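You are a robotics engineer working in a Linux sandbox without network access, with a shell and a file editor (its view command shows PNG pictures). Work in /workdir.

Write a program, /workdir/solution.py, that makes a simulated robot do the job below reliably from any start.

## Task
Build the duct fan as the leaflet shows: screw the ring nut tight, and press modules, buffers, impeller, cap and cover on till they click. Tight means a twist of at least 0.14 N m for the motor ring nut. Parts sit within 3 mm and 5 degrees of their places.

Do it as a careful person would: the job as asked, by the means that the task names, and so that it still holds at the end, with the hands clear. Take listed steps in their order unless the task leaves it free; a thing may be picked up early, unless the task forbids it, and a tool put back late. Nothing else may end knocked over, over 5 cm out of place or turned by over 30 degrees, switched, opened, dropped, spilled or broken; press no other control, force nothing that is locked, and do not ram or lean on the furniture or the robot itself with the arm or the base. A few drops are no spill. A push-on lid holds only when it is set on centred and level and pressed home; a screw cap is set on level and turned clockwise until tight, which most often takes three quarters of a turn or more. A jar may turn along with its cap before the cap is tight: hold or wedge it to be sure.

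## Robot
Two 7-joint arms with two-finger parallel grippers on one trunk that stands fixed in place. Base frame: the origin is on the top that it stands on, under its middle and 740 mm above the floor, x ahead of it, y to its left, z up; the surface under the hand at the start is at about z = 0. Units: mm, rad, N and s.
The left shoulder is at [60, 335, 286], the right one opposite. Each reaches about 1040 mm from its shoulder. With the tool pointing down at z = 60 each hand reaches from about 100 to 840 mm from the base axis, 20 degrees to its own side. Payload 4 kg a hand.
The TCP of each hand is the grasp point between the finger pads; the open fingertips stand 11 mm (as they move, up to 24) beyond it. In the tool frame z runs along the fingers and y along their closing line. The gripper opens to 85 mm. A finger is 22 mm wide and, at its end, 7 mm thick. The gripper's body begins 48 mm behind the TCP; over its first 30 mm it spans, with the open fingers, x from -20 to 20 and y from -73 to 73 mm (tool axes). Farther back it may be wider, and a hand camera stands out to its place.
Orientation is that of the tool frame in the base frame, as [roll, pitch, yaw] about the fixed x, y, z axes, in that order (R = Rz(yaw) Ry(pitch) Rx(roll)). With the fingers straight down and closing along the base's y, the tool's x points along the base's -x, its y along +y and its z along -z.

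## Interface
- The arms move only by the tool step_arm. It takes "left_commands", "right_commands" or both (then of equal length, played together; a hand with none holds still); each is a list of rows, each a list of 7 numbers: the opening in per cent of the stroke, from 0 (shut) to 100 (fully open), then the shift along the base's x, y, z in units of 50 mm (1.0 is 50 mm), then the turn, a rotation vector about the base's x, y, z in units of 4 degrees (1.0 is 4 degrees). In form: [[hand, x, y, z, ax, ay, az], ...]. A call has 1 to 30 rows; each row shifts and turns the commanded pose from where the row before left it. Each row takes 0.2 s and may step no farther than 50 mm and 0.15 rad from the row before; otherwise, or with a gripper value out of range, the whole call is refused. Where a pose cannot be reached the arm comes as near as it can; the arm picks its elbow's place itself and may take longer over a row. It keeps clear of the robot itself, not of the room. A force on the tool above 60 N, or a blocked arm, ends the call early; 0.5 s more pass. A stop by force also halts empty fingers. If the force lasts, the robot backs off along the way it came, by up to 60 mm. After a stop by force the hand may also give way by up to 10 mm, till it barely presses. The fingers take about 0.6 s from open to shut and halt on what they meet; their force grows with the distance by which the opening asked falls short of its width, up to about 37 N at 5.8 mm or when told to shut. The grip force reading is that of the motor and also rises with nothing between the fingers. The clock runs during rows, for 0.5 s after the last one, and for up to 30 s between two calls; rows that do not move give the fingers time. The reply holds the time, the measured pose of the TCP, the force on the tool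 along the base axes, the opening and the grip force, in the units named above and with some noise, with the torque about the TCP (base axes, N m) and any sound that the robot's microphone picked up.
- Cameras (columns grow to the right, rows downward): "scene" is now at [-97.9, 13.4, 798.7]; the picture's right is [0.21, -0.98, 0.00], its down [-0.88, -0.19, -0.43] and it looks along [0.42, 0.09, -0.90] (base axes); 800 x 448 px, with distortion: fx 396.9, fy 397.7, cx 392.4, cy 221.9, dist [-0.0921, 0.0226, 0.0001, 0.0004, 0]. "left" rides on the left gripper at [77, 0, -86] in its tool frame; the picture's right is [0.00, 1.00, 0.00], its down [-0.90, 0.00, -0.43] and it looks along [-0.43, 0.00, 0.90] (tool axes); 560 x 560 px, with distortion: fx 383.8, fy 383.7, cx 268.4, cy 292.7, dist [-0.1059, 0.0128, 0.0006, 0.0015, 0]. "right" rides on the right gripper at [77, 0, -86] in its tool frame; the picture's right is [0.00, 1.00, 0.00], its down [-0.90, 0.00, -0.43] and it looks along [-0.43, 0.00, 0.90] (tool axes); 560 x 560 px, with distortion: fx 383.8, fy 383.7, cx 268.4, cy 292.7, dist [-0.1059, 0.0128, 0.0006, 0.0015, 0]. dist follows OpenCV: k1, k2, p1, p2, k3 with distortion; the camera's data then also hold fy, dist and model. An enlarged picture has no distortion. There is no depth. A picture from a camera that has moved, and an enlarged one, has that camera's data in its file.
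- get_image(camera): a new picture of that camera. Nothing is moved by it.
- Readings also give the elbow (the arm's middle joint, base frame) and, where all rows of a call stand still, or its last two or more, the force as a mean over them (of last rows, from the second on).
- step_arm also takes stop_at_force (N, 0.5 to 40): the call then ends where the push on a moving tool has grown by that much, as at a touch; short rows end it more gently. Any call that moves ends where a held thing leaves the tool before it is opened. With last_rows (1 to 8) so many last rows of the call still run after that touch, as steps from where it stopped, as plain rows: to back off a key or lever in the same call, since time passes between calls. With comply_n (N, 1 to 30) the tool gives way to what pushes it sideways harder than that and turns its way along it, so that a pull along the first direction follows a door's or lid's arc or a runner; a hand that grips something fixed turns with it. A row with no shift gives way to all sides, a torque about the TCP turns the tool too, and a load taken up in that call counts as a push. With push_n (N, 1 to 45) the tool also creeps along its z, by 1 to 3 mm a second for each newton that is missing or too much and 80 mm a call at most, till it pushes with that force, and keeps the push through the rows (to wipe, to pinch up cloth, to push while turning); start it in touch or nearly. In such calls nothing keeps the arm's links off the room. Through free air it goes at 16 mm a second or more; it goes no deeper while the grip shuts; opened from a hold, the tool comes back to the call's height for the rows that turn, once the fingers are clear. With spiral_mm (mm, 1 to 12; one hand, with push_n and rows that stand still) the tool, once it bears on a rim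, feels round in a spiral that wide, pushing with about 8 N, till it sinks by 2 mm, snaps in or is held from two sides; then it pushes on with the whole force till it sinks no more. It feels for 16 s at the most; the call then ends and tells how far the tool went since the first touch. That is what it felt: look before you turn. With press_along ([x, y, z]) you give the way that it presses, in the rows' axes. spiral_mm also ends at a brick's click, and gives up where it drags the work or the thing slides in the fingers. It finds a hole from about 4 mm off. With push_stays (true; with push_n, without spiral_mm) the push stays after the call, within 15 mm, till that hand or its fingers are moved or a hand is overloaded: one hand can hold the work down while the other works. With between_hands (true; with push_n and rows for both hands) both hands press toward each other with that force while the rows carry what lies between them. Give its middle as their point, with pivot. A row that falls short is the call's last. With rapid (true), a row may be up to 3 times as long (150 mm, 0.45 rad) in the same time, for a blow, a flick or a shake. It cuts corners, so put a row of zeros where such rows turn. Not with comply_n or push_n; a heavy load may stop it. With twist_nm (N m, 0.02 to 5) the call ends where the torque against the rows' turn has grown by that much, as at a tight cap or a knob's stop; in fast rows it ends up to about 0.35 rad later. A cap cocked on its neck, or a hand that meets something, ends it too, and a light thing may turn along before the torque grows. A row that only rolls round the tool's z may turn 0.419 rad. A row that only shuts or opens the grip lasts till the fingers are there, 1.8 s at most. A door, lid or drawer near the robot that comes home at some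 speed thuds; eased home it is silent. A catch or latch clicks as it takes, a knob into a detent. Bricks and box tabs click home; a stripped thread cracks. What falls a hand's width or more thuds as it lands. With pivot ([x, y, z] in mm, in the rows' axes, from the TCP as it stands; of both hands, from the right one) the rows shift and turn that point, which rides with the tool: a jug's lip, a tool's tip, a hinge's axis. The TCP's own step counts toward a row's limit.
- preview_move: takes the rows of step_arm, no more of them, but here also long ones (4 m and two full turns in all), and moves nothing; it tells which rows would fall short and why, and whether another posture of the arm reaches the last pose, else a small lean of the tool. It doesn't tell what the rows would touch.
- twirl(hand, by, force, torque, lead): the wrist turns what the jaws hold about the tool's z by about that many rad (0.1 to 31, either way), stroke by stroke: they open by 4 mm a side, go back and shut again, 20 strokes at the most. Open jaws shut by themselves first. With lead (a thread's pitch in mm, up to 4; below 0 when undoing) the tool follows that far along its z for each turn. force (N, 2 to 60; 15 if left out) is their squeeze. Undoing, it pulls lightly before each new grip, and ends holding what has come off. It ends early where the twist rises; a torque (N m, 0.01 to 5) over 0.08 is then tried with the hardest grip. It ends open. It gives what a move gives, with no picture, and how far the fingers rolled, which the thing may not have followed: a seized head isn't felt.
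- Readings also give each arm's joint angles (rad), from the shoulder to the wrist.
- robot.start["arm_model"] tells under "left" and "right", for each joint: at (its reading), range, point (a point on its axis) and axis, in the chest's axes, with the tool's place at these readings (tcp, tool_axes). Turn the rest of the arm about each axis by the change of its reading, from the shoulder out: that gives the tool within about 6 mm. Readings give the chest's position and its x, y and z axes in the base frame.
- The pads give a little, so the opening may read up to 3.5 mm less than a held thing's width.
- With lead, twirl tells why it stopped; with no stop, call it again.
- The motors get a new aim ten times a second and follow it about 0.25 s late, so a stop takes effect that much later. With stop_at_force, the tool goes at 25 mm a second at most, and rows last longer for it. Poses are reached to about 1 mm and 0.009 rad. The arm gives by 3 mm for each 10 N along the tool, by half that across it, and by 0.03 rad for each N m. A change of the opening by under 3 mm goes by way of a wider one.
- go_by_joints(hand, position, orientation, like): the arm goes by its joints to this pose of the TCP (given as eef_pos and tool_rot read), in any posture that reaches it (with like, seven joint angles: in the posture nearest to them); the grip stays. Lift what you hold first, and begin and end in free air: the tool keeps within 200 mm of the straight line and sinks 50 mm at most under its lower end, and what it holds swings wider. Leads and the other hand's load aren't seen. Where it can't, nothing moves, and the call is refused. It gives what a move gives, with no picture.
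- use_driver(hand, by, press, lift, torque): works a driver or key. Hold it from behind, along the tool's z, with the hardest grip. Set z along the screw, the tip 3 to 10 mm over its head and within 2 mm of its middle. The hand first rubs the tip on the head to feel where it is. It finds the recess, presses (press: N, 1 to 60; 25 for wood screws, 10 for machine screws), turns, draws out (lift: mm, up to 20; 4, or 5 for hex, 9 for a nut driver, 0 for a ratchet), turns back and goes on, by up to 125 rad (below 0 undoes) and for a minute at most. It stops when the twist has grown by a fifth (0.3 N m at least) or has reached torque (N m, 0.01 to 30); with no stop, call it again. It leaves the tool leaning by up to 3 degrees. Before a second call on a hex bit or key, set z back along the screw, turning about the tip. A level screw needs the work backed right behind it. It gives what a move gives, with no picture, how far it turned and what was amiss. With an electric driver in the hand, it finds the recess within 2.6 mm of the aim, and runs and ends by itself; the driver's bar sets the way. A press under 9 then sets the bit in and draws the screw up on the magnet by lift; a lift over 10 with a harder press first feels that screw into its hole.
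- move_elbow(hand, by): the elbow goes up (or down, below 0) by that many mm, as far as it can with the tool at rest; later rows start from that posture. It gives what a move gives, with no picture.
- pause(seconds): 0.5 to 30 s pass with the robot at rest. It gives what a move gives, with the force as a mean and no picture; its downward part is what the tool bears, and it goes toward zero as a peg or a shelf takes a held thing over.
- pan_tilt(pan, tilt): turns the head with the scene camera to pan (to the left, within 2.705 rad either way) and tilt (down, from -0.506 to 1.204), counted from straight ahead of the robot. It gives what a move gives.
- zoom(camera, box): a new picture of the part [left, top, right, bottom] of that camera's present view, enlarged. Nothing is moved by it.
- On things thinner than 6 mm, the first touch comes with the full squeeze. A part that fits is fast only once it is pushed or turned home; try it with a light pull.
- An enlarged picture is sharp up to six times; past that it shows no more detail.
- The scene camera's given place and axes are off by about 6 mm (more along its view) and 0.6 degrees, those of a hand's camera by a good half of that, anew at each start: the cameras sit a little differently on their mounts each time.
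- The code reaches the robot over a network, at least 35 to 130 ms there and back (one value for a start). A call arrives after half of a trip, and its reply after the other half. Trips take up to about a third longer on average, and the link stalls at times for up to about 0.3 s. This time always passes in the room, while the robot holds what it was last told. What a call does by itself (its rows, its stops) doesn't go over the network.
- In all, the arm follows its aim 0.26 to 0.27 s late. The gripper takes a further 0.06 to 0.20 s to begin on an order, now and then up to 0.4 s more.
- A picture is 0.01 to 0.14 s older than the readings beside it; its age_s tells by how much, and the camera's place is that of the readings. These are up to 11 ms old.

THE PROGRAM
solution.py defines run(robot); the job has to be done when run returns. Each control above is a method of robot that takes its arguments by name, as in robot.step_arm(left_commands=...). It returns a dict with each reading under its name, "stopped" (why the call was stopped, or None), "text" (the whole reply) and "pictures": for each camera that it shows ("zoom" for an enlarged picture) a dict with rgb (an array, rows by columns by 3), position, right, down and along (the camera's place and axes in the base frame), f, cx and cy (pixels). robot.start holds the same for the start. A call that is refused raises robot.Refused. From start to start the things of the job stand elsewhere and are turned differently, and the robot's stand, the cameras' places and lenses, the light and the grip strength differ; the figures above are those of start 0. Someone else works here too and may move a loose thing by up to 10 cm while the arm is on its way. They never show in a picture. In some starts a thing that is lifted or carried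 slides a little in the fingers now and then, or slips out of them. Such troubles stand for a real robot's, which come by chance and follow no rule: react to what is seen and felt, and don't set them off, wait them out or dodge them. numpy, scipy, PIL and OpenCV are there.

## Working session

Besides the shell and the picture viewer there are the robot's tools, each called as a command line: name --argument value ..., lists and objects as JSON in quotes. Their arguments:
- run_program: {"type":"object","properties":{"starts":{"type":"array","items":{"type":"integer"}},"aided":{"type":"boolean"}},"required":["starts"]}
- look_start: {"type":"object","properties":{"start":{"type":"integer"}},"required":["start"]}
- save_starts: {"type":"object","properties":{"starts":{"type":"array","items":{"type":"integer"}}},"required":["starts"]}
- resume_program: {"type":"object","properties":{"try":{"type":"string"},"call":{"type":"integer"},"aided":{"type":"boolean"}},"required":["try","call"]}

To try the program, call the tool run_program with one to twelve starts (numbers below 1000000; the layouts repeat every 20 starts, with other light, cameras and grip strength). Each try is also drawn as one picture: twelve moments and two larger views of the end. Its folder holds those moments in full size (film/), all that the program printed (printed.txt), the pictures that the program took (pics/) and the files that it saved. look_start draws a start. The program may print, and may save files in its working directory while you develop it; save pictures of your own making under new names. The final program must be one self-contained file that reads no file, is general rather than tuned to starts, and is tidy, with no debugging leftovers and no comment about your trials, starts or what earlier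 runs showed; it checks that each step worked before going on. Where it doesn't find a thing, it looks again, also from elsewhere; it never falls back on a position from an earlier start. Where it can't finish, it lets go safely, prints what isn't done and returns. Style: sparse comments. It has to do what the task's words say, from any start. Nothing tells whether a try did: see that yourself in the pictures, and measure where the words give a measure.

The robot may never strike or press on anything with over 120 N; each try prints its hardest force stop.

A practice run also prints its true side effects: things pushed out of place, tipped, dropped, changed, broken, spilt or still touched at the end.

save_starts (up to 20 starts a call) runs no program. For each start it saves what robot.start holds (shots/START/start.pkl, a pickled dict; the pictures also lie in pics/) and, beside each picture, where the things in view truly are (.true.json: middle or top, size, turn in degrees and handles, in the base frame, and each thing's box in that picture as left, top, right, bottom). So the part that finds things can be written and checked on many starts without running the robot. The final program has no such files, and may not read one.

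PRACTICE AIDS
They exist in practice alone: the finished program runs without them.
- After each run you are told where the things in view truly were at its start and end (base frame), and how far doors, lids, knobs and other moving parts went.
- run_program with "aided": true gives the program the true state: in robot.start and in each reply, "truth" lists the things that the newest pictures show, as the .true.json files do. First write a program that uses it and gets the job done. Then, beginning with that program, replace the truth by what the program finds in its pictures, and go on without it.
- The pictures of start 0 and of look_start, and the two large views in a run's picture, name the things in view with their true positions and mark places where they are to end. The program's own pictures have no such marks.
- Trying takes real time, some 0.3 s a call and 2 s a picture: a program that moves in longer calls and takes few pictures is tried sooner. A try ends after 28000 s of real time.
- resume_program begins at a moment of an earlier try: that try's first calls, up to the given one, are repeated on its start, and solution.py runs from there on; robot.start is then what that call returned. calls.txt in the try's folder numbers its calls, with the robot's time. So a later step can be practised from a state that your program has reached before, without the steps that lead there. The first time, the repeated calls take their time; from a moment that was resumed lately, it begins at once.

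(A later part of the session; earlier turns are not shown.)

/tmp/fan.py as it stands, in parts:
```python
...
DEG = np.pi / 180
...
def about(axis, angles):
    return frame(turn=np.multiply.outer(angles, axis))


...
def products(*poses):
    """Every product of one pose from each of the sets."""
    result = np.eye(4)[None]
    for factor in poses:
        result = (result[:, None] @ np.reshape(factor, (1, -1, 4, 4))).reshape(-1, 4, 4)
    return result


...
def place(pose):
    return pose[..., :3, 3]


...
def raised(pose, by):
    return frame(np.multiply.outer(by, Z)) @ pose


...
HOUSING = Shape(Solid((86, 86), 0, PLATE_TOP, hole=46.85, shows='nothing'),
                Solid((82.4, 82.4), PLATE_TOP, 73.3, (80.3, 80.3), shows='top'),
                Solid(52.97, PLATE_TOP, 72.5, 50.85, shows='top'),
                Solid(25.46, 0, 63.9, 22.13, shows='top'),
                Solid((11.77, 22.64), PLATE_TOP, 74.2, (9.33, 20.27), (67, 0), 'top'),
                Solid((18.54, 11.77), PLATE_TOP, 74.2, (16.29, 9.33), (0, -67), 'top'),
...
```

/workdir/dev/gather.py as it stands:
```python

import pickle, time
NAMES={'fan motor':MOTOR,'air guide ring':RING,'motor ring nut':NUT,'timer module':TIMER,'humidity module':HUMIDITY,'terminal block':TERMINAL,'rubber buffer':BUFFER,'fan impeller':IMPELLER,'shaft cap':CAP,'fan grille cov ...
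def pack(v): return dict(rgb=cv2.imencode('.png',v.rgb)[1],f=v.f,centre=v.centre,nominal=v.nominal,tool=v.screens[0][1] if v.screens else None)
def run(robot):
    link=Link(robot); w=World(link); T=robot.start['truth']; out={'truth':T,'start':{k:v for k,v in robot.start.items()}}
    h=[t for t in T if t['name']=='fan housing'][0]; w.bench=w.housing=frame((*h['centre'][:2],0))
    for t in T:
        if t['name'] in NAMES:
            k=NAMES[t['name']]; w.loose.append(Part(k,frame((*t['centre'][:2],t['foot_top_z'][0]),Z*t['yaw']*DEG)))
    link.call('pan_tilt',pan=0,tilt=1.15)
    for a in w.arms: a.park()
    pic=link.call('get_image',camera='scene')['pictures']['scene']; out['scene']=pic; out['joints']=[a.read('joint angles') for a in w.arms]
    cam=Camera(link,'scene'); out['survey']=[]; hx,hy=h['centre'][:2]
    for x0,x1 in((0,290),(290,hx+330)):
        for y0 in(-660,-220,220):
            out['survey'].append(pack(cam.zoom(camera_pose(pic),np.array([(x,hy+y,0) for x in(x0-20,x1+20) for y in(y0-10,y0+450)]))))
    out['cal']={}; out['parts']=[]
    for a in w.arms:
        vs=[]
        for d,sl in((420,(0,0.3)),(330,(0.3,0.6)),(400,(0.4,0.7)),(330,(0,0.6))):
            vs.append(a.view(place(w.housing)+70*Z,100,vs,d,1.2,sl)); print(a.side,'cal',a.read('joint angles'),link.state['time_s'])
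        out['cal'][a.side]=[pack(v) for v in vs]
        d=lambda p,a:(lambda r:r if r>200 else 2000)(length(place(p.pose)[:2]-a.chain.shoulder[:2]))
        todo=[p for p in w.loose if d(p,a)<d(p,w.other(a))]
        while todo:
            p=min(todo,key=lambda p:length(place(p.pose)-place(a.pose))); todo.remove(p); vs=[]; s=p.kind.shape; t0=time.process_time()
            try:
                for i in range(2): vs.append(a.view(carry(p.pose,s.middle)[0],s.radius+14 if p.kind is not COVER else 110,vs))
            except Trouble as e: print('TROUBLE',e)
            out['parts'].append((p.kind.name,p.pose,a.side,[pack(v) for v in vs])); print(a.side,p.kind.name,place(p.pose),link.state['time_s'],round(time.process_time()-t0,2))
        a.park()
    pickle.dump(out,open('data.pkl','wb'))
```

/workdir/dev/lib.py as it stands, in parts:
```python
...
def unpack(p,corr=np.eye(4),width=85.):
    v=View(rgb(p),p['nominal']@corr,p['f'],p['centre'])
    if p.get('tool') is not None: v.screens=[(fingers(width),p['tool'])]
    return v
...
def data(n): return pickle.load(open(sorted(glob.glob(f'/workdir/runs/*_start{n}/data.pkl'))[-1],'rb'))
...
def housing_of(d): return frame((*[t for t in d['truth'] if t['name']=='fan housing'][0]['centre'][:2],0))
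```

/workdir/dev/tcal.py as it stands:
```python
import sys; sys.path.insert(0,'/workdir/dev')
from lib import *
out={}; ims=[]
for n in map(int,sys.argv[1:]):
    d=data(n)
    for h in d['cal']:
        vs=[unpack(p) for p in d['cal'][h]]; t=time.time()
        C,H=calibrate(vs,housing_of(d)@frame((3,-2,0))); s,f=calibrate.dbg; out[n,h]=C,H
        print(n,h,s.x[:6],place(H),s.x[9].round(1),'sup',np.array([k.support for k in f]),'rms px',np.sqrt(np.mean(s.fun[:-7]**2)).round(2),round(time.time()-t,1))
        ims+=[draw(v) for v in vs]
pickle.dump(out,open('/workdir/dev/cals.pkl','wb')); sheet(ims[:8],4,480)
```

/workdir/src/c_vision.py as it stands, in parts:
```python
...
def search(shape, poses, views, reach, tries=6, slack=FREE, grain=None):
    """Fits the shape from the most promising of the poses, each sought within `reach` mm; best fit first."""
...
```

View /workdir/pics/m1.png

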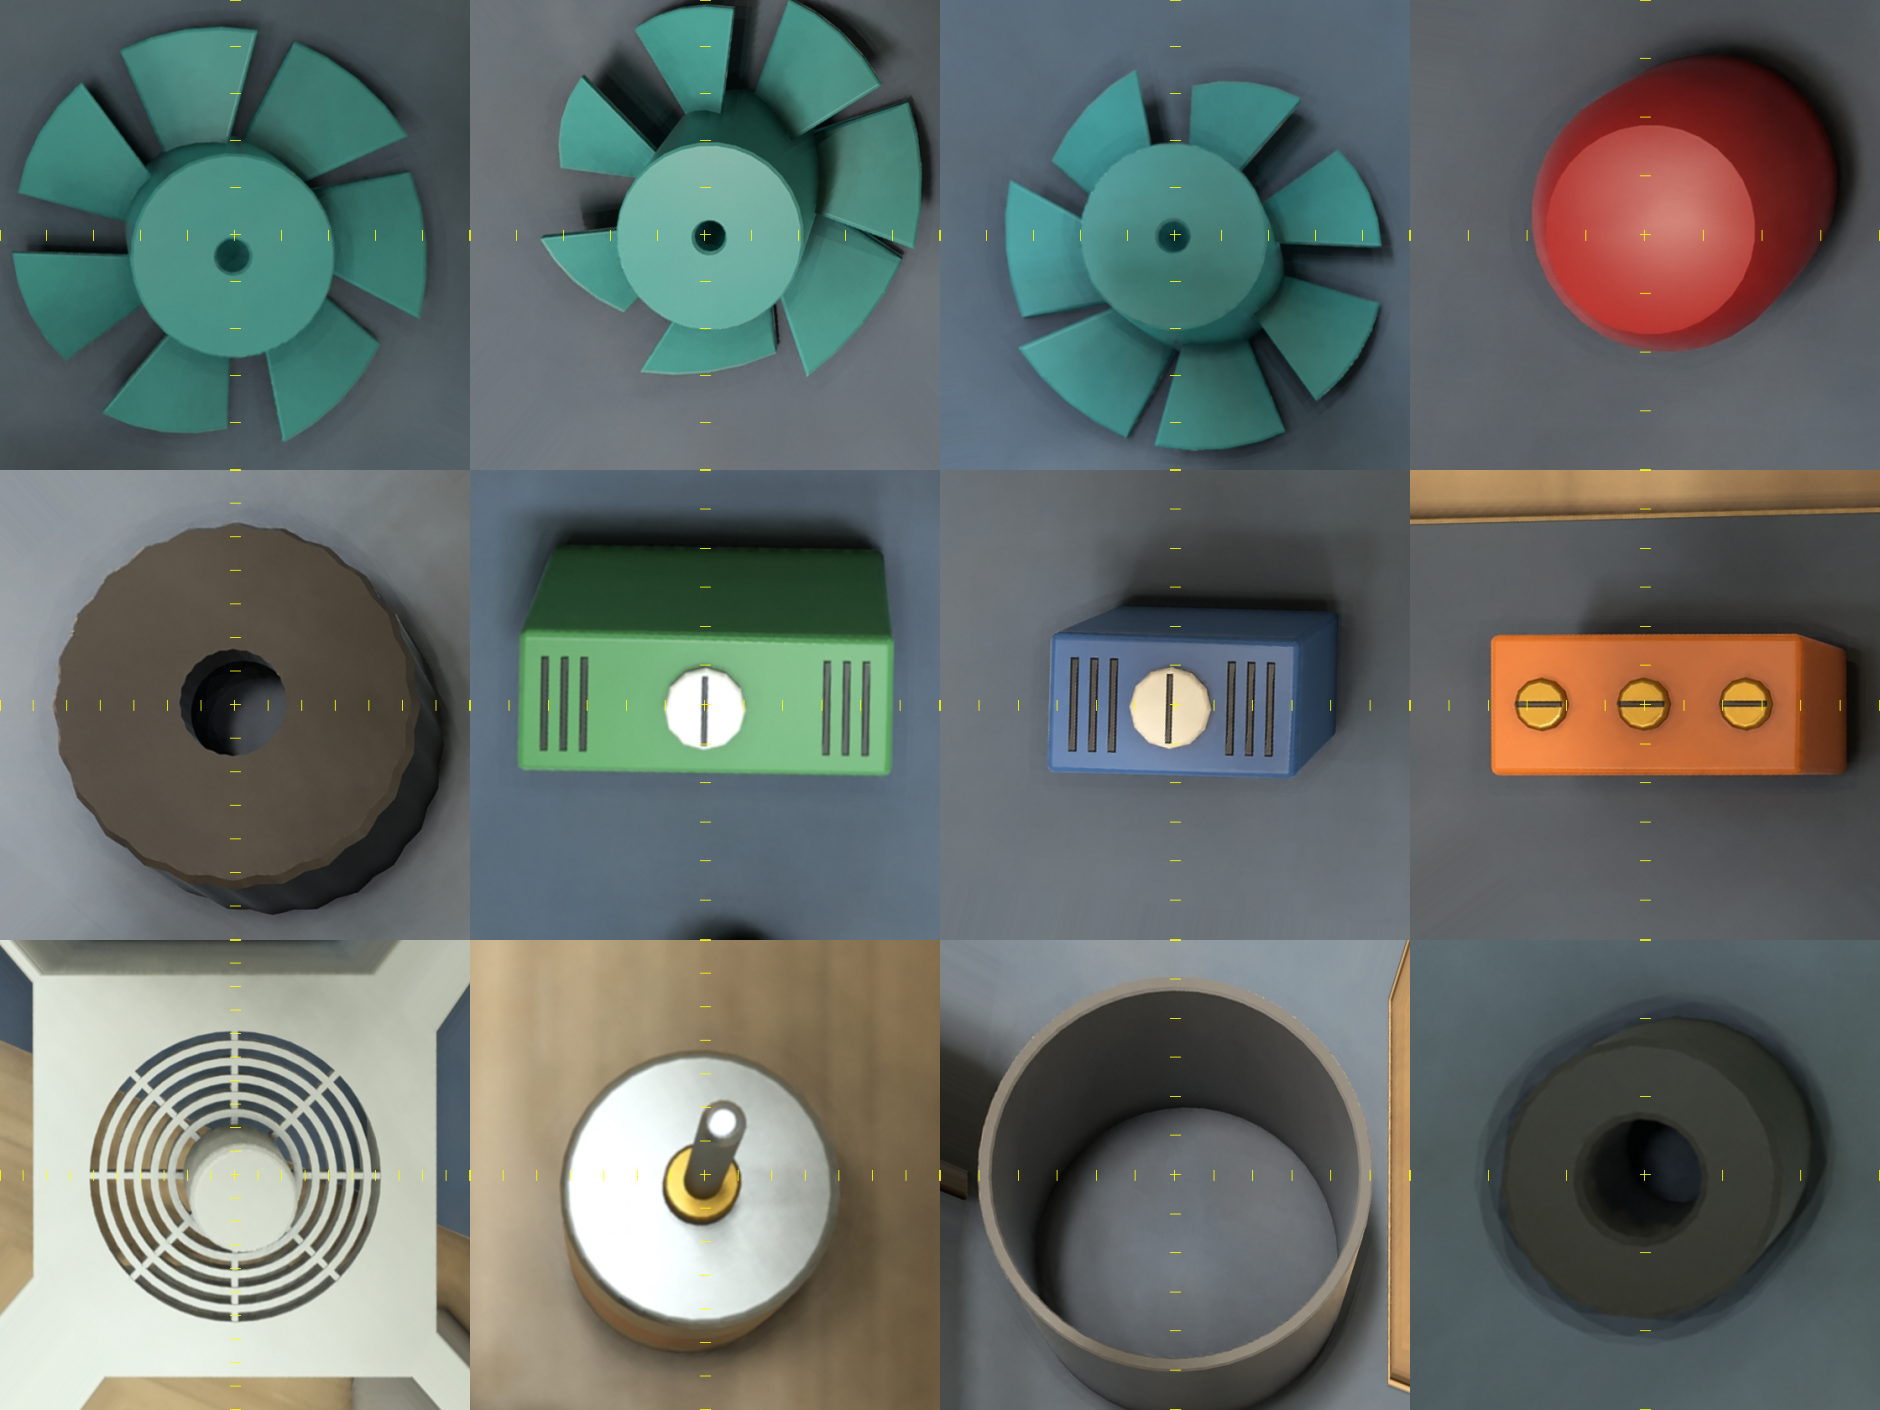

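```bash
cd /workdir; sed -i 's/nominal=v.nominal/nominal=v.pose/' dev/gather.py; sed -i 's/^import pickle, time$/import pickle, time\nimport builtins\ndef print(*a):\n    if a[0]=="TROUBLE": builtins.print(*a)/' dev/gather.py; sed -i 's/,100,vs,d,1.2,sl/,110,vs,d,1.2,sl/; s/else 110,vs/else 125,vs/' dev/gather.py; cat src/[a-e]_*.py dev/gather.py > solution.py
```

```text
(no output)
```

run_program --starts '[20,22,24,25,26,27,29,31,34,36,38,39]' --aided true

```text
start 20: the program ran to its end; ended at 145 s after 83 calls; force stops 0; side effects: none; picture: runs/017_start20/film.png
truly, at the start (base frame, mm): fan motor middle [369.0, -73.0, 49.0], turned -131.0 degrees; air guide ring middle [498.0, 235.0, 28.0], turned -80.0 degrees; motor ring nut middle [183.0, -204.0, 13.0], turned 102.0 degrees; timer module middle [187.0, -307.0, 18.0], turned 124.0 degrees; humidity module middle [181.0, 34.0, 16.0], turned 62.0 degrees; terminal block middle [452.0, -298.0, 21.0], turned -56.0 degrees; rubber buffer middle [218.0, -105.0, 17.0], turned -13.0 degrees; rubber buffer middle [457.0, 13.0, 17.0], turned -8.0 degrees; rubber buffer middle [312.0, -80.0, 17.0], turned 173.0 degrees; rubber buffer middle [394.0, -292.0, 17.0], turned 81.0 degrees; fan impeller middle [310.0, -177.0, 21.0], turned 61.0 degrees; shaft cap middle [208.0, 272.0, 17.0], turned 57.0 degrees; fan grille cover middle [241.0, 451.0, 45.0], turned -117.0 degrees; fan housing middle [325.0, 125.0, 44.0], turned -90.0 degrees; duct fan work board middle [375.0, 125.0, 34.0], turned -90.0 degrees; duct fan leaflet middle [670.0, 125.0, 133.0], turned -90.0 degrees
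truly, at the end (base frame, mm): fan motor middle [369.0, -73.0, 49.0], turned -131.0 degrees; air guide ring middle [498.0, 235.0, 28.0], turned -80.0 degrees; motor ring nut middle [183.0, -204.0, 13.0], turned 102.0 degrees; timer module middle [187.0, -307.0, 18.0], turned 124.0 degrees; humidity module middle [181.0, 34.0, 16.0], turned 62.0 degrees; terminal block middle [452.0, -298.0, 21.0], turned -56.0 degrees; rubber buffer middle [218.0, -105.0, 17.0], turned -13.0 degrees; rubber buffer middle [457.0, 13.0, 17.0], turned -8.0 degrees; rubber buffer middle [312.0, -80.0, 17.0], turned 173.0 degrees; rubber buffer middle [394.0, -292.0, 17.0], turned 81.0 degrees; fan impeller middle [310.0, -177.0, 21.0], turned 61.0 degrees; shaft cap middle [208.0, 272.0, 17.0], turned 57.0 degrees; fan grille cover middle [241.0, 451.0, 45.0], turned -117.0 degrees

start 22: the program ran to its end; ended at 124 s after 81 calls; force stops 0; side effects: none; picture: runs/017_start22/film.png
truly, at the start (base frame, mm): fan motor middle [171.0, -111.0, 44.0], turned -107.0 degrees; air guide ring middle [475.0, 195.0, 28.0], turned -90.0 degrees; motor ring nut middle [274.0, -179.0, 16.0], turned -77.0 degrees; timer module middle [381.0, -432.0, 19.0], turned -166.0 degrees; humidity module middle [213.0, -193.0, 21.0], turned -90.0 degrees; terminal block middle [443.0, -363.0, 21.0], turned 1.0 degrees; rubber buffer middle [244.0, -286.0, 17.0], turned -17.0 degrees; rubber buffer middle [525.0, -292.0, 17.0], turned -106.0 degrees; rubber buffer middle [183.0, -266.0, 8.0], turned -23.0 degrees; rubber buffer middle [320.0, -92.0, 17.0], turned 67.0 degrees; fan impeller middle [397.0, -197.0, 21.0], turned 95.0 degrees; shaft cap middle [443.0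, 93.0, 17.0], turned -98.0 degrees; fan grille cover middle [413.0, 373.0, 45.0], turned -84.0 degrees; fan housing middle [325.0, 25.0, 44.0], turned -90.0 degrees; duct fan leaflet middle [670.0, 25.0, 133.0], turned -90.0 degrees; duct fan work board middle [375.0, 25.0, 34.0], turned -90.0 degrees
truly, at the end (base frame, mm): fan motor middle [171.0, -111.0, 44.0], turned -107.0 degrees; air guide ring middle [475.0, 195.0, 28.0], turned -90.0 degrees; motor ring nut middle [274.0, -179.0, 16.0], turned -77.0 degrees; timer module middle [381.0, -432.0, 19.0], turned -166.0 degrees; humidity module middle [213.0, -193.0, 21.0], turned -90.0 degrees; terminal block middle [443.0, -363.0, 21.0], turned 1.0 degrees; rubber buffer middle [244.0, -286.0, 17.0], turned -17.0 degrees; rubber buffer middle [525.0, -292.0, 17.0], turned -106.0 degrees; rubber buffer middle [183.0, -266.0, 8.0], turned -23.0 degrees; rubber buffer middle [320.0, -92.0, 17.0], turned 67.0 degrees; fan impeller middle [397.0, -197.0, 21.0], turned 95.0 degrees; shaft cap middle [443.0, 93.0, 17.0], turned -98.0 degrees; fan grille cover middle [413.0, 373.0, 45.0], turned -84.0 degrees

start 24: the program ran to its end; ended at 133 s after 83 calls; force stops 0; side effects: none; picture: runs/017_start24/film.png
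truly, at the start (base frame, mm): fan motor middle [244.0, -267.0, 49.0], turned -28.0 degrees; air guide ring middle [374.0, 260.0, 28.0], turned 1.0 degrees; motor ring nut middle [395.0, -275.0, 16.0], turned -106.0 degrees; timer module middle [118.0, -5.0, 12.0], turned 69.0 degrees; humidity module middle [123.0, -120.0, 12.0], turned -121.0 degrees; terminal block middle [452.0, 105.0, 21.0], turned -67.0 degrees; rubber buffer middle [495.0, -260.0, 17.0], turned -94.0 degrees; rubber buffer middle [340.0, -198.0, 17.0], turned 62.0 degrees; rubber buffer middle [527.0, -316.0, 17.0], turned -23.0 degrees; rubber buffer middle [491.0, -370.0, 17.0], turned 130.0 degrees; fan impeller middle [406.0, -92.0, 21.0], turned 55.0 degrees; shaft cap middle [521.0, -30.0, 17.0], turned 130.0 degrees; fan grille cover middle [308.0, 473.0, 45.0], turned -134.0 degrees; fan housing middle [325.0, 75.0, 44.0], turned -90.0 degrees; duct fan work board middle [375.0, 75.0, 34.0], turned -90.0 degrees; duct fan leaflet middle [674.0, 68.0, 133.0], turned -91.0 degrees
truly, at the end (base frame, mm): fan motor middle [244.0, -267.0, 49.0], turned -28.0 degrees; air guide ring middle [374.0, 260.0, 28.0], turned 1.0 degrees; motor ring nut middle [395.0, -275.0, 16.0], turned -106.0 degrees; timer module middle [118.0, -5.0, 12.0], turned 69.0 degrees; humidity module middle [123.0, -120.0, 12.0], turned -121.0 degrees; terminal block middle [452.0, 105.0, 21.0], turned -67.0 degrees; rubber buffer middle [495.0, -260.0, 17.0], turned -94.0 degrees; rubber buffer middle [340.0, -198.0, 17.0], turned 62.0 degrees; rubber buffer middle [527.0, -316.0, 17.0], turned -23.0 degrees; rubber buffer middle [491.0, -370.0, 17.0], turned 130.0 degrees; fan impeller middle [406.0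, -92.0, 21.0], turned 55.0 degrees; shaft cap middle [521.0, -30.0, 17.0], turned 130.0 degrees; fan grille cover middle [308.0, 473.0, 45.0], turned -134.0 degrees

start 25: the program ran to its end; ended at 134 s after 83 calls; force stops 0; side effects: none; picture: runs/017_start25/film.png
truly, at the start (base frame, mm): fan motor middle [468.0, -354.0, 49.0], turned 123.0 degrees; air guide ring middle [300.0, 132.0, 28.0], turned -171.0 degrees; motor ring nut middle [46.0, -124.0, 7.0], turned 75.0 degrees; timer module middle [419.0, -74.0, 21.0], turned 30.0 degrees; humidity module middle [350.0, -485.0, 17.0], turned 10.0 degrees; terminal block middle [412.0, -229.0, 21.0], turned -116.0 degrees; rubber buffer middle [399.0, -175.0, 17.0], turned 140.0 degrees; rubber buffer middle [469.0, -420.0, 17.0], turned -165.0 degrees; rubber buffer middle [132.0, -283.0, 8.0], turned -29.0 degrees; rubber buffer middle [232.0, -140.0, 17.0], turned -60.0 degrees; fan impeller middle [236.0, -293.0, 21.0], turned -15.0 degrees; shaft cap middle [429.0, 260.0, 17.0], turned 168.0 degrees; fan grille cover middle [254.0, 349.0, 45.0], turned 87.0 degrees; fan housing middle [275.0, -25.0, 44.0], turned -90.0 degrees; duct fan leaflet middle [620.0, -25.0, 133.0], turned -90.0 degrees; duct fan work board middle [325.0, -25.0, 34.0], turned -90.0 degrees
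truly, at the end (base frame, mm): fan motor middle [468.0, -354.0, 49.0], turned 123.0 degrees; air guide ring middle [300.0, 132.0, 28.0], turned -171.0 degrees; motor ring nut middle [46.0, -124.0, 7.0], turned 75.0 degrees; timer module middle [419.0, -74.0, 21.0], turned 30.0 degrees; humidity module middle [350.0, -485.0, 17.0], turned 10.0 degrees; terminal block middle [412.0, -229.0, 21.0], turned -116.0 degrees; rubber buffer middle [399.0, -175.0, 17.0], turned 140.0 degrees; rubber buffer middle [469.0, -420.0, 17.0], turned -165.0 degrees; rubber buffer middle [132.0, -283.0, 8.0], turned -29.0 degrees; rubber buffer middle [232.0, -140.0, 17.0], turned -60.0 degrees; fan impeller middle [236.0, -293.0, 21.0], turned -15.0 degrees; shaft cap middle [429.0, 260.0, 17.0], turned 168.0 degrees; fan grille cover middle [254.0, 349.0, 45.0], turned 87.0 degrees

start 26: the program ran to its end; ended at 147 s after 87 calls; force stops 0; side effects: none; picture: runs/017_start26/film.png
truly, at the start (base frame, mm): fan motor middle [363.0, -413.0, 49.0], turned -29.0 degrees; air guide ring middle [475.0, 195.0, 28.0], turned -90.0 degrees; motor ring nut middle [167.0, -111.0, 7.0], turned 2.0 degrees; timer module middle [451.0, -421.0, 21.0], turned 69.0 degrees; humidity module middle [325.0, -183.0, 21.0], turned 83.0 degrees; terminal block middle [490.0, -7.0, 21.0], turned 0.0 degrees; rubber buffer middle [237.0, -437.0, 8.0], turned 180.0 degrees; rubber buffer middle [181.0, -321.0, 8.0], turned 157.0 degrees; rubber buffer middle [300.0, -254.0, 17.0], turned 63.0 degrees; rubber buffer middle [445.0, -233.0, 17.0], turned 156.0 degrees; fan impeller middle [514.0, -319.0, 21.0], turned 117.0 degrees; shaft cap middle [503.0, 281.0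, 17.0], turned 48.0 degrees; fan grille cover middle [248.0, 355.0, 45.0], turned -168.0 degrees; fan housing middle [325.0, 25.0, 44.0], turned -90.0 degrees; duct fan leaflet middle [682.0, 42.0, 133.0], turned -90.0 degrees; duct fan work board middle [375.0, 25.0, 34.0], turned -90.0 degrees
truly, at the end (base frame, mm): fan motor middle [363.0, -413.0, 49.0], turned -29.0 degrees; air guide ring middle [475.0, 195.0, 28.0], turned -90.0 degrees; motor ring nut middle [167.0, -111.0, 7.0], turned 2.0 degrees; timer module middle [451.0, -421.0, 21.0], turned 69.0 degrees; humidity module middle [325.0, -183.0, 21.0], turned 83.0 degrees; terminal block middle [490.0, -7.0, 21.0], turned 0.0 degrees; rubber buffer middle [237.0, -437.0, 8.0], turned 180.0 degrees; rubber buffer middle [181.0, -321.0, 8.0], turned 157.0 degrees; rubber buffer middle [300.0, -254.0, 17.0], turned 63.0 degrees; rubber buffer middle [445.0, -233.0, 17.0], turned 156.0 degrees; fan impeller middle [514.0, -319.0, 21.0], turned 117.0 degrees; shaft cap middle [503.0, 281.0, 17.0], turned 48.0 degrees; fan grille cover middle [248.0, 355.0, 45.0], turned -168.0 degrees

start 27: the program ran to its end; ended at 144 s after 84 calls; force stops 0; side effects: none; picture: runs/017_start27/film.png
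truly, at the start (base frame, mm): fan motor middle [575.0, -241.0, 44.0], turned -155.0 degrees; air guide ring middle [477.0, 344.0, 28.0], turned 18.0 degrees; motor ring nut middle [181.0, 231.0, 12.0], turned 117.0 degrees; timer module middle [394.0, -238.0, 21.0], turned 156.0 degrees; humidity module middle [527.0, 68.0, 21.0], turned -140.0 degrees; terminal block middle [198.0, -360.0, 9.0], turned 16.0 degrees; rubber buffer middle [262.0, -105.0, 17.0], turned 126.0 degrees; rubber buffer middle [344.0, -313.0, 17.0], turned 167.0 degrees; rubber buffer middle [255.0, -335.0, 8.0], turned 13.0 degrees; rubber buffer middle [463.0, -44.0, 17.0], turned 45.0 degrees; fan impeller middle [178.0, -144.0, 18.0], turned 85.0 degrees; shaft cap middle [475.0, 182.0, 17.0], turned 82.0 degrees; fan grille cover middle [255.0, 440.0, 45.0], turned -80.0 degrees; fan housing middle [325.0, 125.0, 44.0], turned -90.0 degrees; duct fan work board middle [375.0, 125.0, 34.0], turned -90.0 degrees; duct fan leaflet middle [675.0, 110.0, 133.0], turned -91.0 degrees
truly, at the end (base frame, mm): fan motor middle [575.0, -241.0, 44.0], turned -155.0 degrees; air guide ring middle [477.0, 344.0, 28.0], turned 18.0 degrees; motor ring nut middle [181.0, 231.0, 12.0], turned 117.0 degrees; timer module middle [394.0, -238.0, 21.0], turned 156.0 degrees; humidity module middle [527.0, 68.0, 21.0], turned -140.0 degrees; terminal block middle [198.0, -360.0, 9.0], turned 16.0 degrees; rubber buffer middle [262.0, -105.0, 17.0], turned 126.0 degrees; rubber buffer middle [344.0, -313.0, 17.0], turned 167.0 degrees; rubber buffer middle [255.0, -335.0, 8.0], turned 13.0 degrees; rubber buffer middle [463.0, -44.0, 17.0], turned 45.0 degrees; fan impeller middle [178.0, -144.0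, 18.0], turned 85.0 degrees; shaft cap middle [475.0, 182.0, 17.0], turned 82.0 degrees; fan grille cover middle [255.0, 440.0, 45.0], turned -80.0 degrees

start 29: the program ran to its end; ended at 143 s after 85 calls; force stops 0; side effects: none; picture: runs/017_start29/film.png
truly, at the start (base frame, mm): fan motor middle [277.0, -421.0, 49.0], turned -71.0 degrees; air guide ring middle [490.0, 268.0, 28.0], turned 127.0 degrees; motor ring nut middle [460.0, -421.0, 16.0], turned -169.0 degrees; timer module middle [388.0, -98.0, 21.0], turned 54.0 degrees; humidity module middle [450.0, -275.0, 21.0], turned -143.0 degrees; terminal block middle [205.0, -173.0, 21.0], turned -9.0 degrees; rubber buffer middle [325.0, -233.0, 17.0], turned -44.0 degrees; rubber buffer middle [570.0, -271.0, 8.0], turned 134.0 degrees; rubber buffer middle [450.0, -35.0, 17.0], turned 165.0 degrees; rubber buffer middle [454.0, -77.0, 17.0], turned -74.0 degrees; fan impeller middle [251.0, -301.0, 21.0], turned 179.0 degrees; shaft cap middle [517.0, -28.0, 17.0], turned -109.0 degrees; fan grille cover middle [278.0, 316.0, 45.0], turned 76.0 degrees; fan housing middle [325.0, 25.0, 44.0], turned -90.0 degrees; duct fan leaflet middle [679.0, 23.0, 133.0], turned -90.0 degrees; duct fan work board middle [375.0, 25.0, 34.0], turned -90.0 degrees
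truly, at the end (base frame, mm): fan motor middle [277.0, -421.0, 49.0], turned -71.0 degrees; air guide ring middle [490.0, 268.0, 28.0], turned 127.0 degrees; motor ring nut middle [460.0, -421.0, 16.0], turned -169.0 degrees; timer module middle [388.0, -98.0, 21.0], turned 54.0 degrees; humidity module middle [450.0, -275.0, 21.0], turned -143.0 degrees; terminal block middle [205.0, -173.0, 21.0], turned -9.0 degrees; rubber buffer middle [325.0, -233.0, 17.0], turned -44.0 degrees; rubber buffer middle [570.0, -271.0, 8.0], turned 134.0 degrees; rubber buffer middle [450.0, -35.0, 17.0], turned 165.0 degrees; rubber buffer middle [454.0, -77.0, 17.0], turned -74.0 degrees; fan impeller middle [251.0, -301.0, 21.0], turned 179.0 degrees; shaft cap middle [517.0, -28.0, 17.0], turned -109.0 degrees; fan grille cover middle [278.0, 316.0, 45.0], turned 76.0 degrees

start 31: the program ran to its end; ended at 151 s after 85 calls; force stops 0; side effects: none; picture: runs/017_start31/film.png
truly, at the start (base frame, mm): fan motor middle [501.0, 65.0, 49.0], turned -46.0 degrees; air guide ring middle [472.0, 206.0, 28.0], turned 29.0 degrees; motor ring nut middle [147.0, 90.0, 7.0], turned -165.0 degrees; timer module middle [125.0, -203.0, 12.0], turned 147.0 degrees; humidity module middle [539.0, -142.0, 21.0], turned 38.0 degrees; terminal block middle [347.0, -411.0, 21.0], turned -3.0 degrees; rubber buffer middle [364.0, -132.0, 17.0], turned -142.0 degrees; rubber buffer middle [253.0, -422.0, 17.0], turned 103.0 degrees; rubber buffer middle [481.0, -78.0, 17.0], turned -79.0 degrees; rubber buffer middle [183.0, -360.0, 8.0], turned 41.0 degrees; fan impeller middle [222.0, -139.0, 21.0], turned -63.0 degrees; shaft cap middle [433.0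, 308.0, 17.0], turned -54.0 degrees; fan grille cover middle [261.0, 399.0, 45.0], turned -118.0 degrees; fan housing middle [325.0, 25.0, 44.0], turned -90.0 degrees; duct fan work board middle [375.0, 25.0, 34.0], turned -90.0 degrees; duct fan leaflet middle [677.0, 35.0, 133.0], turned -91.0 degrees
truly, at the end (base frame, mm): fan motor middle [501.0, 65.0, 49.0], turned -46.0 degrees; air guide ring middle [472.0, 206.0, 28.0], turned 29.0 degrees; motor ring nut middle [147.0, 90.0, 7.0], turned -165.0 degrees; timer module middle [125.0, -203.0, 12.0], turned 147.0 degrees; humidity module middle [539.0, -142.0, 21.0], turned 38.0 degrees; terminal block middle [347.0, -411.0, 21.0], turned -3.0 degrees; rubber buffer middle [364.0, -132.0, 17.0], turned -142.0 degrees; rubber buffer middle [253.0, -422.0, 17.0], turned 103.0 degrees; rubber buffer middle [481.0, -78.0, 17.0], turned -79.0 degrees; rubber buffer middle [183.0, -360.0, 8.0], turned 41.0 degrees; fan impeller middle [222.0, -139.0, 21.0], turned -63.0 degrees; shaft cap middle [433.0, 308.0, 17.0], turned -54.0 degrees; fan grille cover middle [261.0, 399.0, 45.0], turned -118.0 degrees

start 34: the program ran to its end; ended at 134 s after 83 calls; force stops 0; side effects: none; picture: runs/017_start34/film.png
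truly, at the start (base frame, mm): fan motor middle [416.0, -433.0, 49.0], turned 168.0 degrees; air guide ring middle [454.0, 147.0, 28.0], turned -72.0 degrees; motor ring nut middle [335.0, 111.0, 16.0], turned -94.0 degrees; timer module middle [500.0, -103.0, 21.0], turned 80.0 degrees; humidity module middle [399.0, -245.0, 21.0], turned 10.0 degrees; terminal block middle [329.0, -272.0, 21.0], turned 37.0 degrees; rubber buffer middle [73.0, -238.0, 8.0], turned -160.0 degrees; rubber buffer middle [205.0, -258.0, 17.0], turned 143.0 degrees; rubber buffer middle [407.0, -185.0, 17.0], turned -14.0 degrees; rubber buffer middle [261.0, -325.0, 17.0], turned -9.0 degrees; fan impeller middle [475.0, -205.0, 21.0], turned -90.0 degrees; shaft cap middle [234.0, 204.0, 17.0], turned 12.0 degrees; fan grille cover middle [337.0, 325.0, 45.0], turned 89.0 degrees; duct fan leaflet middle [675.0, -34.0, 133.0], turned -88.0 degrees; fan housing middle [325.0, -25.0, 44.0], turned -90.0 degrees; duct fan work board middle [375.0, -25.0, 34.0], turned -90.0 degrees
truly, at the end (base frame, mm): fan motor middle [416.0, -433.0, 49.0], turned 168.0 degrees; air guide ring middle [454.0, 147.0, 28.0], turned -72.0 degrees; motor ring nut middle [335.0, 111.0, 16.0], turned -94.0 degrees; timer module middle [500.0, -103.0, 21.0], turned 80.0 degrees; humidity module middle [399.0, -245.0, 21.0], turned 10.0 degrees; terminal block middle [329.0, -272.0, 21.0], turned 37.0 degrees; rubber buffer middle [73.0, -238.0, 8.0], turned -160.0 degrees; rubber buffer middle [205.0, -258.0, 17.0], turned 143.0 degrees; rubber buffer middle [407.0, -185.0, 17.0], turned -14.0 degrees; rubber buffer middle [261.0, -325.0, 17.0], turned -9.0 degrees; fan impeller middle [475.0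, -205.0, 21.0], turned -90.0 degrees; shaft cap middle [234.0, 204.0, 17.0], turned 12.0 degrees; fan grille cover middle [337.0, 325.0, 45.0], turned 89.0 degrees

start 36: the program ran to its end; ended at 132 s after 85 calls; force stops 0; side effects: none; picture: runs/017_start36/film.png
truly, at the start (base frame, mm): fan motor middle [506.0, -47.0, 49.0], turned -134.0 degrees; air guide ring middle [505.0, 278.0, 28.0], turned -87.0 degrees; motor ring nut middle [490.0, -340.0, 16.0], turned 49.0 degrees; timer module middle [328.0, -169.0, 21.0], turned 125.0 degrees; humidity module middle [566.0, -360.0, 17.0], turned -124.0 degrees; terminal block middle [482.0, -421.0, 21.0], turned 84.0 degrees; rubber buffer middle [241.0, -249.0, 17.0], turned 136.0 degrees; rubber buffer middle [250.0, -411.0, 17.0], turned 17.0 degrees; rubber buffer middle [374.0, -365.0, 17.0], turned 6.0 degrees; rubber buffer middle [427.0, -405.0, 17.0], turned 35.0 degrees; fan impeller middle [465.0, -198.0, 21.0], turned -115.0 degrees; shaft cap middle [303.0, 186.0, 17.0], turned 19.0 degrees; fan grille cover middle [326.0, 434.0, 45.0], turned 165.0 degrees; fan housing middle [325.0, 25.0, 44.0], turned -90.0 degrees; duct fan work board middle [375.0, 25.0, 34.0], turned -90.0 degrees; duct fan leaflet middle [670.0, 25.0, 133.0], turned -90.0 degrees
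truly, at the end (base frame, mm): fan motor middle [506.0, -47.0, 49.0], turned -134.0 degrees; air guide ring middle [505.0, 278.0, 28.0], turned -87.0 degrees; motor ring nut middle [490.0, -340.0, 16.0], turned 49.0 degrees; timer module middle [328.0, -169.0, 21.0], turned 125.0 degrees; humidity module middle [566.0, -360.0, 17.0], turned -124.0 degrees; terminal block middle [482.0, -421.0, 21.0], turned 84.0 degrees; rubber buffer middle [241.0, -249.0, 17.0], turned 136.0 degrees; rubber buffer middle [250.0, -411.0, 17.0], turned 17.0 degrees; rubber buffer middle [374.0, -365.0, 17.0], turned 6.0 degrees; rubber buffer middle [427.0, -405.0, 17.0], turned 35.0 degrees; fan impeller middle [465.0, -198.0, 21.0], turned -115.0 degrees; shaft cap middle [303.0, 186.0, 17.0], turned 19.0 degrees; fan grille cover middle [326.0, 434.0, 45.0], turned 165.0 degrees

start 38: the program ran to its end; ended at 139 s after 83 calls; force stops 0; side effects: none; picture: runs/017_start38/film.png
truly, at the start (base frame, mm): fan motor middle [479.0, -14.0, 49.0], turned -34.0 degrees; air guide ring middle [293.0, 130.0, 28.0], turned 173.0 degrees; motor ring nut middle [451.0, -100.0, 16.0], turned -106.0 degrees; timer module middle [295.0, -154.0, 21.0], turned -10.0 degrees; humidity module middle [328.0, -230.0, 21.0], turned -55.0 degrees; terminal block middle [338.0, -423.0, 21.0], turned -155.0 degrees; rubber buffer middle [227.0, -450.0, 17.0], turned -37.0 degrees; rubber buffer middle [502.0, -440.0, 17.0], turned -90.0 degrees; rubber buffer middle [131.0, -333.0, 8.0], turned 87.0 degrees; rubber buffer middle [256.0, -221.0, 17.0], turned -15.0 degrees; fan impeller middle [403.0, -318.0, 21.0], turned -166.0 degrees; shaft cap middle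 [194.0, 167.0, 17.0], turned -103.0 degrees; fan grille cover middle [316.0, 313.0, 45.0], turned -74.0 degrees; duct fan leaflet middle [620.0, -25.0, 133.0], turned -90.0 degrees; fan housing middle [275.0, -25.0, 44.0], turned -90.0 degrees; duct fan work board middle [325.0, -25.0, 34.0], turned -90.0 degrees
truly, at the end (base frame, mm): fan motor middle [479.0, -14.0, 49.0], turned -34.0 degrees; air guide ring middle [293.0, 130.0, 28.0], turned 173.0 degrees; motor ring nut middle [451.0, -100.0, 16.0], turned -106.0 degrees; timer module middle [295.0, -154.0, 21.0], turned -10.0 degrees; humidity module middle [328.0, -230.0, 21.0], turned -55.0 degrees; terminal block middle [338.0, -423.0, 21.0], turned -155.0 degrees; rubber buffer middle [227.0, -450.0, 17.0], turned -37.0 degrees; rubber buffer middle [502.0, -440.0, 17.0], turned -90.0 degrees; rubber buffer middle [131.0, -333.0, 8.0], turned 87.0 degrees; rubber buffer middle [256.0, -221.0, 17.0], turned -15.0 degrees; fan impeller middle [403.0, -318.0, 21.0], turned -166.0 degrees; shaft cap middle [194.0, 167.0, 17.0], turned -103.0 degrees; fan grille cover middle [316.0, 313.0, 45.0], turned -74.0 degrees

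start 39: the program ran to its end; ended at 142 s after 85 calls; force stops 0; side effects: none; picture: runs/017_start39/film.png
truly, at the start (base frame, mm): fan motor middle [486.0, 109.0, 49.0], turned -119.0 degrees; air guide ring middle [267.0, 196.0, 28.0], turned -3.0 degrees; motor ring nut middle [512.0, 6.0, 16.0], turned 119.0 degrees; timer module middle [294.0, -290.0, 21.0], turned -108.0 degrees; humidity module middle [410.0, -448.0, 9.0], turned 14.0 degrees; terminal block middle [535.0, -242.0, 21.0], turned -122.0 degrees; rubber buffer middle [242.0, -289.0, 17.0], turned 28.0 degrees; rubber buffer middle [463.0, -149.0, 17.0], turned -168.0 degrees; rubber buffer middle [427.0, -149.0, 17.0], turned -3.0 degrees; rubber buffer middle [155.0, -263.0, 8.0], turned -180.0 degrees; fan impeller middle [580.0, -333.0, 17.0], turned 159.0 degrees; shaft cap middle [162.0, 47.0, 8.0], turned 64.0 degrees; fan grille cover middle [274.0, 416.0, 45.0], turned -82.0 degrees; fan housing middle [325.0, 25.0, 44.0], turned -90.0 degrees; duct fan work board middle [375.0, 25.0, 34.0], turned -90.0 degrees
truly, at the end (base frame, mm): fan motor middle [486.0, 109.0, 49.0], turned -119.0 degrees; air guide ring middle [267.0, 196.0, 28.0], turned -3.0 degrees; motor ring nut middle [512.0, 6.0, 16.0], turned 119.0 degrees; timer module middle [294.0, -290.0, 21.0], turned -108.0 degrees; humidity module middle [410.0, -448.0, 9.0], turned 14.0 degrees; terminal block middle [535.0, -242.0, 21.0], turned -122.0 degrees; rubber buffer middle [242.0, -289.0, 17.0], turned 28.0 degrees; rubber buffer middle [463.0, -149.0, 17.0], turned -168.0 degrees; rubber buffer middle [427.0, -149.0, 17.0], turned -3.0 degrees; rubber buffer middle [155.0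, -263.0, 8.0], turned -180.0 degrees; fan impeller middle [580.0, -333.0, 17.0], turned 159.0 degrees; shaft cap middle [162.0, 47.0, 8.0], turned 64.0 degrees; fan grille cover middle [274.0, 416.0, 45.0], turned -82.0 degrees
```

```bash
cd /workdir; export OMP_NUM_THREADS=1; python3 dev/tcal.py 20 21 22 23 24 25 26 27 28 29 31 34 35 36 38 39 | sed 's/\[[^]]*\]//' | awk '{$1=$1};1' | cut -c1-100
```

```text
20 left [324.91 125.53 0.06] 4.8 sup [0.57 0.62 0.64 0.59] rms px 0.11 2.8
20 right [324.98 124.91 -0.38] -0.1 sup [0.57 0.66 0.66 0.65] rms px 0.19 2.7
21 left [324.72 24.93 -0.8 ] -0.7 sup [0.6 0.62 0.62 0.55] rms px 0.2 2.8
21 right [325.38 25.38 0.03] 1.9 sup [0.6 0.63 0.59 0.64] rms px 0.17 3.3
22 left [324.84 25.57 -0.75] -1.4 sup [0.59 0.65 0.65 0.56] rms px 0.11 2.7
22 right [325.28 24.8 -0.57] -0.2 sup [0.58 0.66 0.64 0.61] rms px 0.12 2.4
23 left [325. 225.59 -1.06] -2.6 sup [0.59 0.6 0.62 0.64] rms px 0.21 2.9
23 right [325.05 225.27 -0.58] 1.7 sup [0.61 0.58 0.62 0.64] rms px 0.23 2.8
24 left [325.13 74.86 -0.1 ] -3.5 sup [0.58 0.64 0.63 0.52] rms px 0.22 3.1
24 right [324.78 74.35 0.94] -7.5 sup [0.58 0.66 0.63 0.61] rms px 0.15 2.9
25 left [275.28 -25.21 -1.54] 1.4 sup [0.58 0.63 0.61 0.6 ] rms px 0.12 2.9
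25 right [274.4 -24.71 -0.38] 2.3 sup [0.55 0.66 0.67 0.17] rms px 0.07 2.6
26 left [324.65 24.9 -0.75] 2.9 sup [0.55 0.58 0.57 0.55] rms px 0.14 3.1
26 right [325.24 24.65 -0.44] -1.1 sup [0.56 0.59 0.46 0.61] rms px 0.2 3.0
27 left [324.56 124.91 -0.36] -3.3 sup [0.62 0.7 0.68 0.66] rms px 0.11 3.0
27 right [325.36 125.37 0.02] 0.3 sup [0.58 0.66 0.67 0.69] rms px 0.12 2.9
28 left [325.32 125.44 -1.64] -3.7 sup [0.56 0.6 0.59 0.61] rms px 0.16 2.8
28 right [325.59 124.66 -0.45] -0.9 sup [0.56 0.55 0.55 0.55] rms px 0.3 2.9
29 left [325.69 24.88 -0.68] -1.6 sup [0.57 0.59 0.57 0.55] rms px 0.23 2.9
29 right [325.22 24.76 0.68] 2.8 sup [0.57 0.66 0.67 0.6 ] rms px 0.34 2.6
31 left [323.58 24.95 -0.29] -3.1 sup [0.59 0.67 0.67 0.58] rms px 0.2 3.1
31 right [324.39 25.14 0.04] -2.4 sup [0.55 0.62 0.63 0.55] rms px 0.2 3.2
34 left [324.63 -24.79 -1.09] 1.0 sup [0.58 0.64 0.6 0.64] rms px 0.18 3.6Traceback (most recent call last):
  File "/workdir/dev/tcal.py", line 8, in <module>
    C,H=calibrate(vs,housing_of(d)@frame((3,-2,0))); s,f=calibrate.dbg; out[n,h]=C,H
        ~~~~~~~~~^^^^^^^^^^^^^^^^^^^^^^^^^^^^^^^^^^
  File "/tmp/fan.py", line 473, in calibrate
    raise Trouble('the housing is not seen clearly')
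fan.Trouble: the housing is not seen clearly
```

```bash
cd /workdir; export OMP_NUM_THREADS=1; python3 - <<'E'
import sys; sys.path.insert(0,'dev')
from lib import *
for n,h in((34,'right'),(25,'right')):
    d=data(n); H=housing_of(d)
    for p in d['cal'][h]:
        v=unpack(p); st=products(raised(H,np.arange(-20,21,5)),about(Z,np.array([-1,0,1])*DEG))
        f=search(HOUSING,st,[v],24,2,[5,5,5,.01,.01,.01],0.6)[0]; print(n,place(f.pose)-place(H),round(f.support,2))
E
```

```text
34 [ -1.34 -11.08  -2.73] 0.53
34 [10.7 -2.   1. ] 0.55
34 [-12.02   9.07   7.94] 0.17
34 [ 4.83  6.91 -5.09] 0.57
25 [-4.62  0.82 -2.6 ] 0.55
25 [ 2.15 -3.34 -0.88] 0.66
25 [-2.1  -2.43 -3.1 ] 0.67
25 [-0.84  4.49  0.69] 0.62
```

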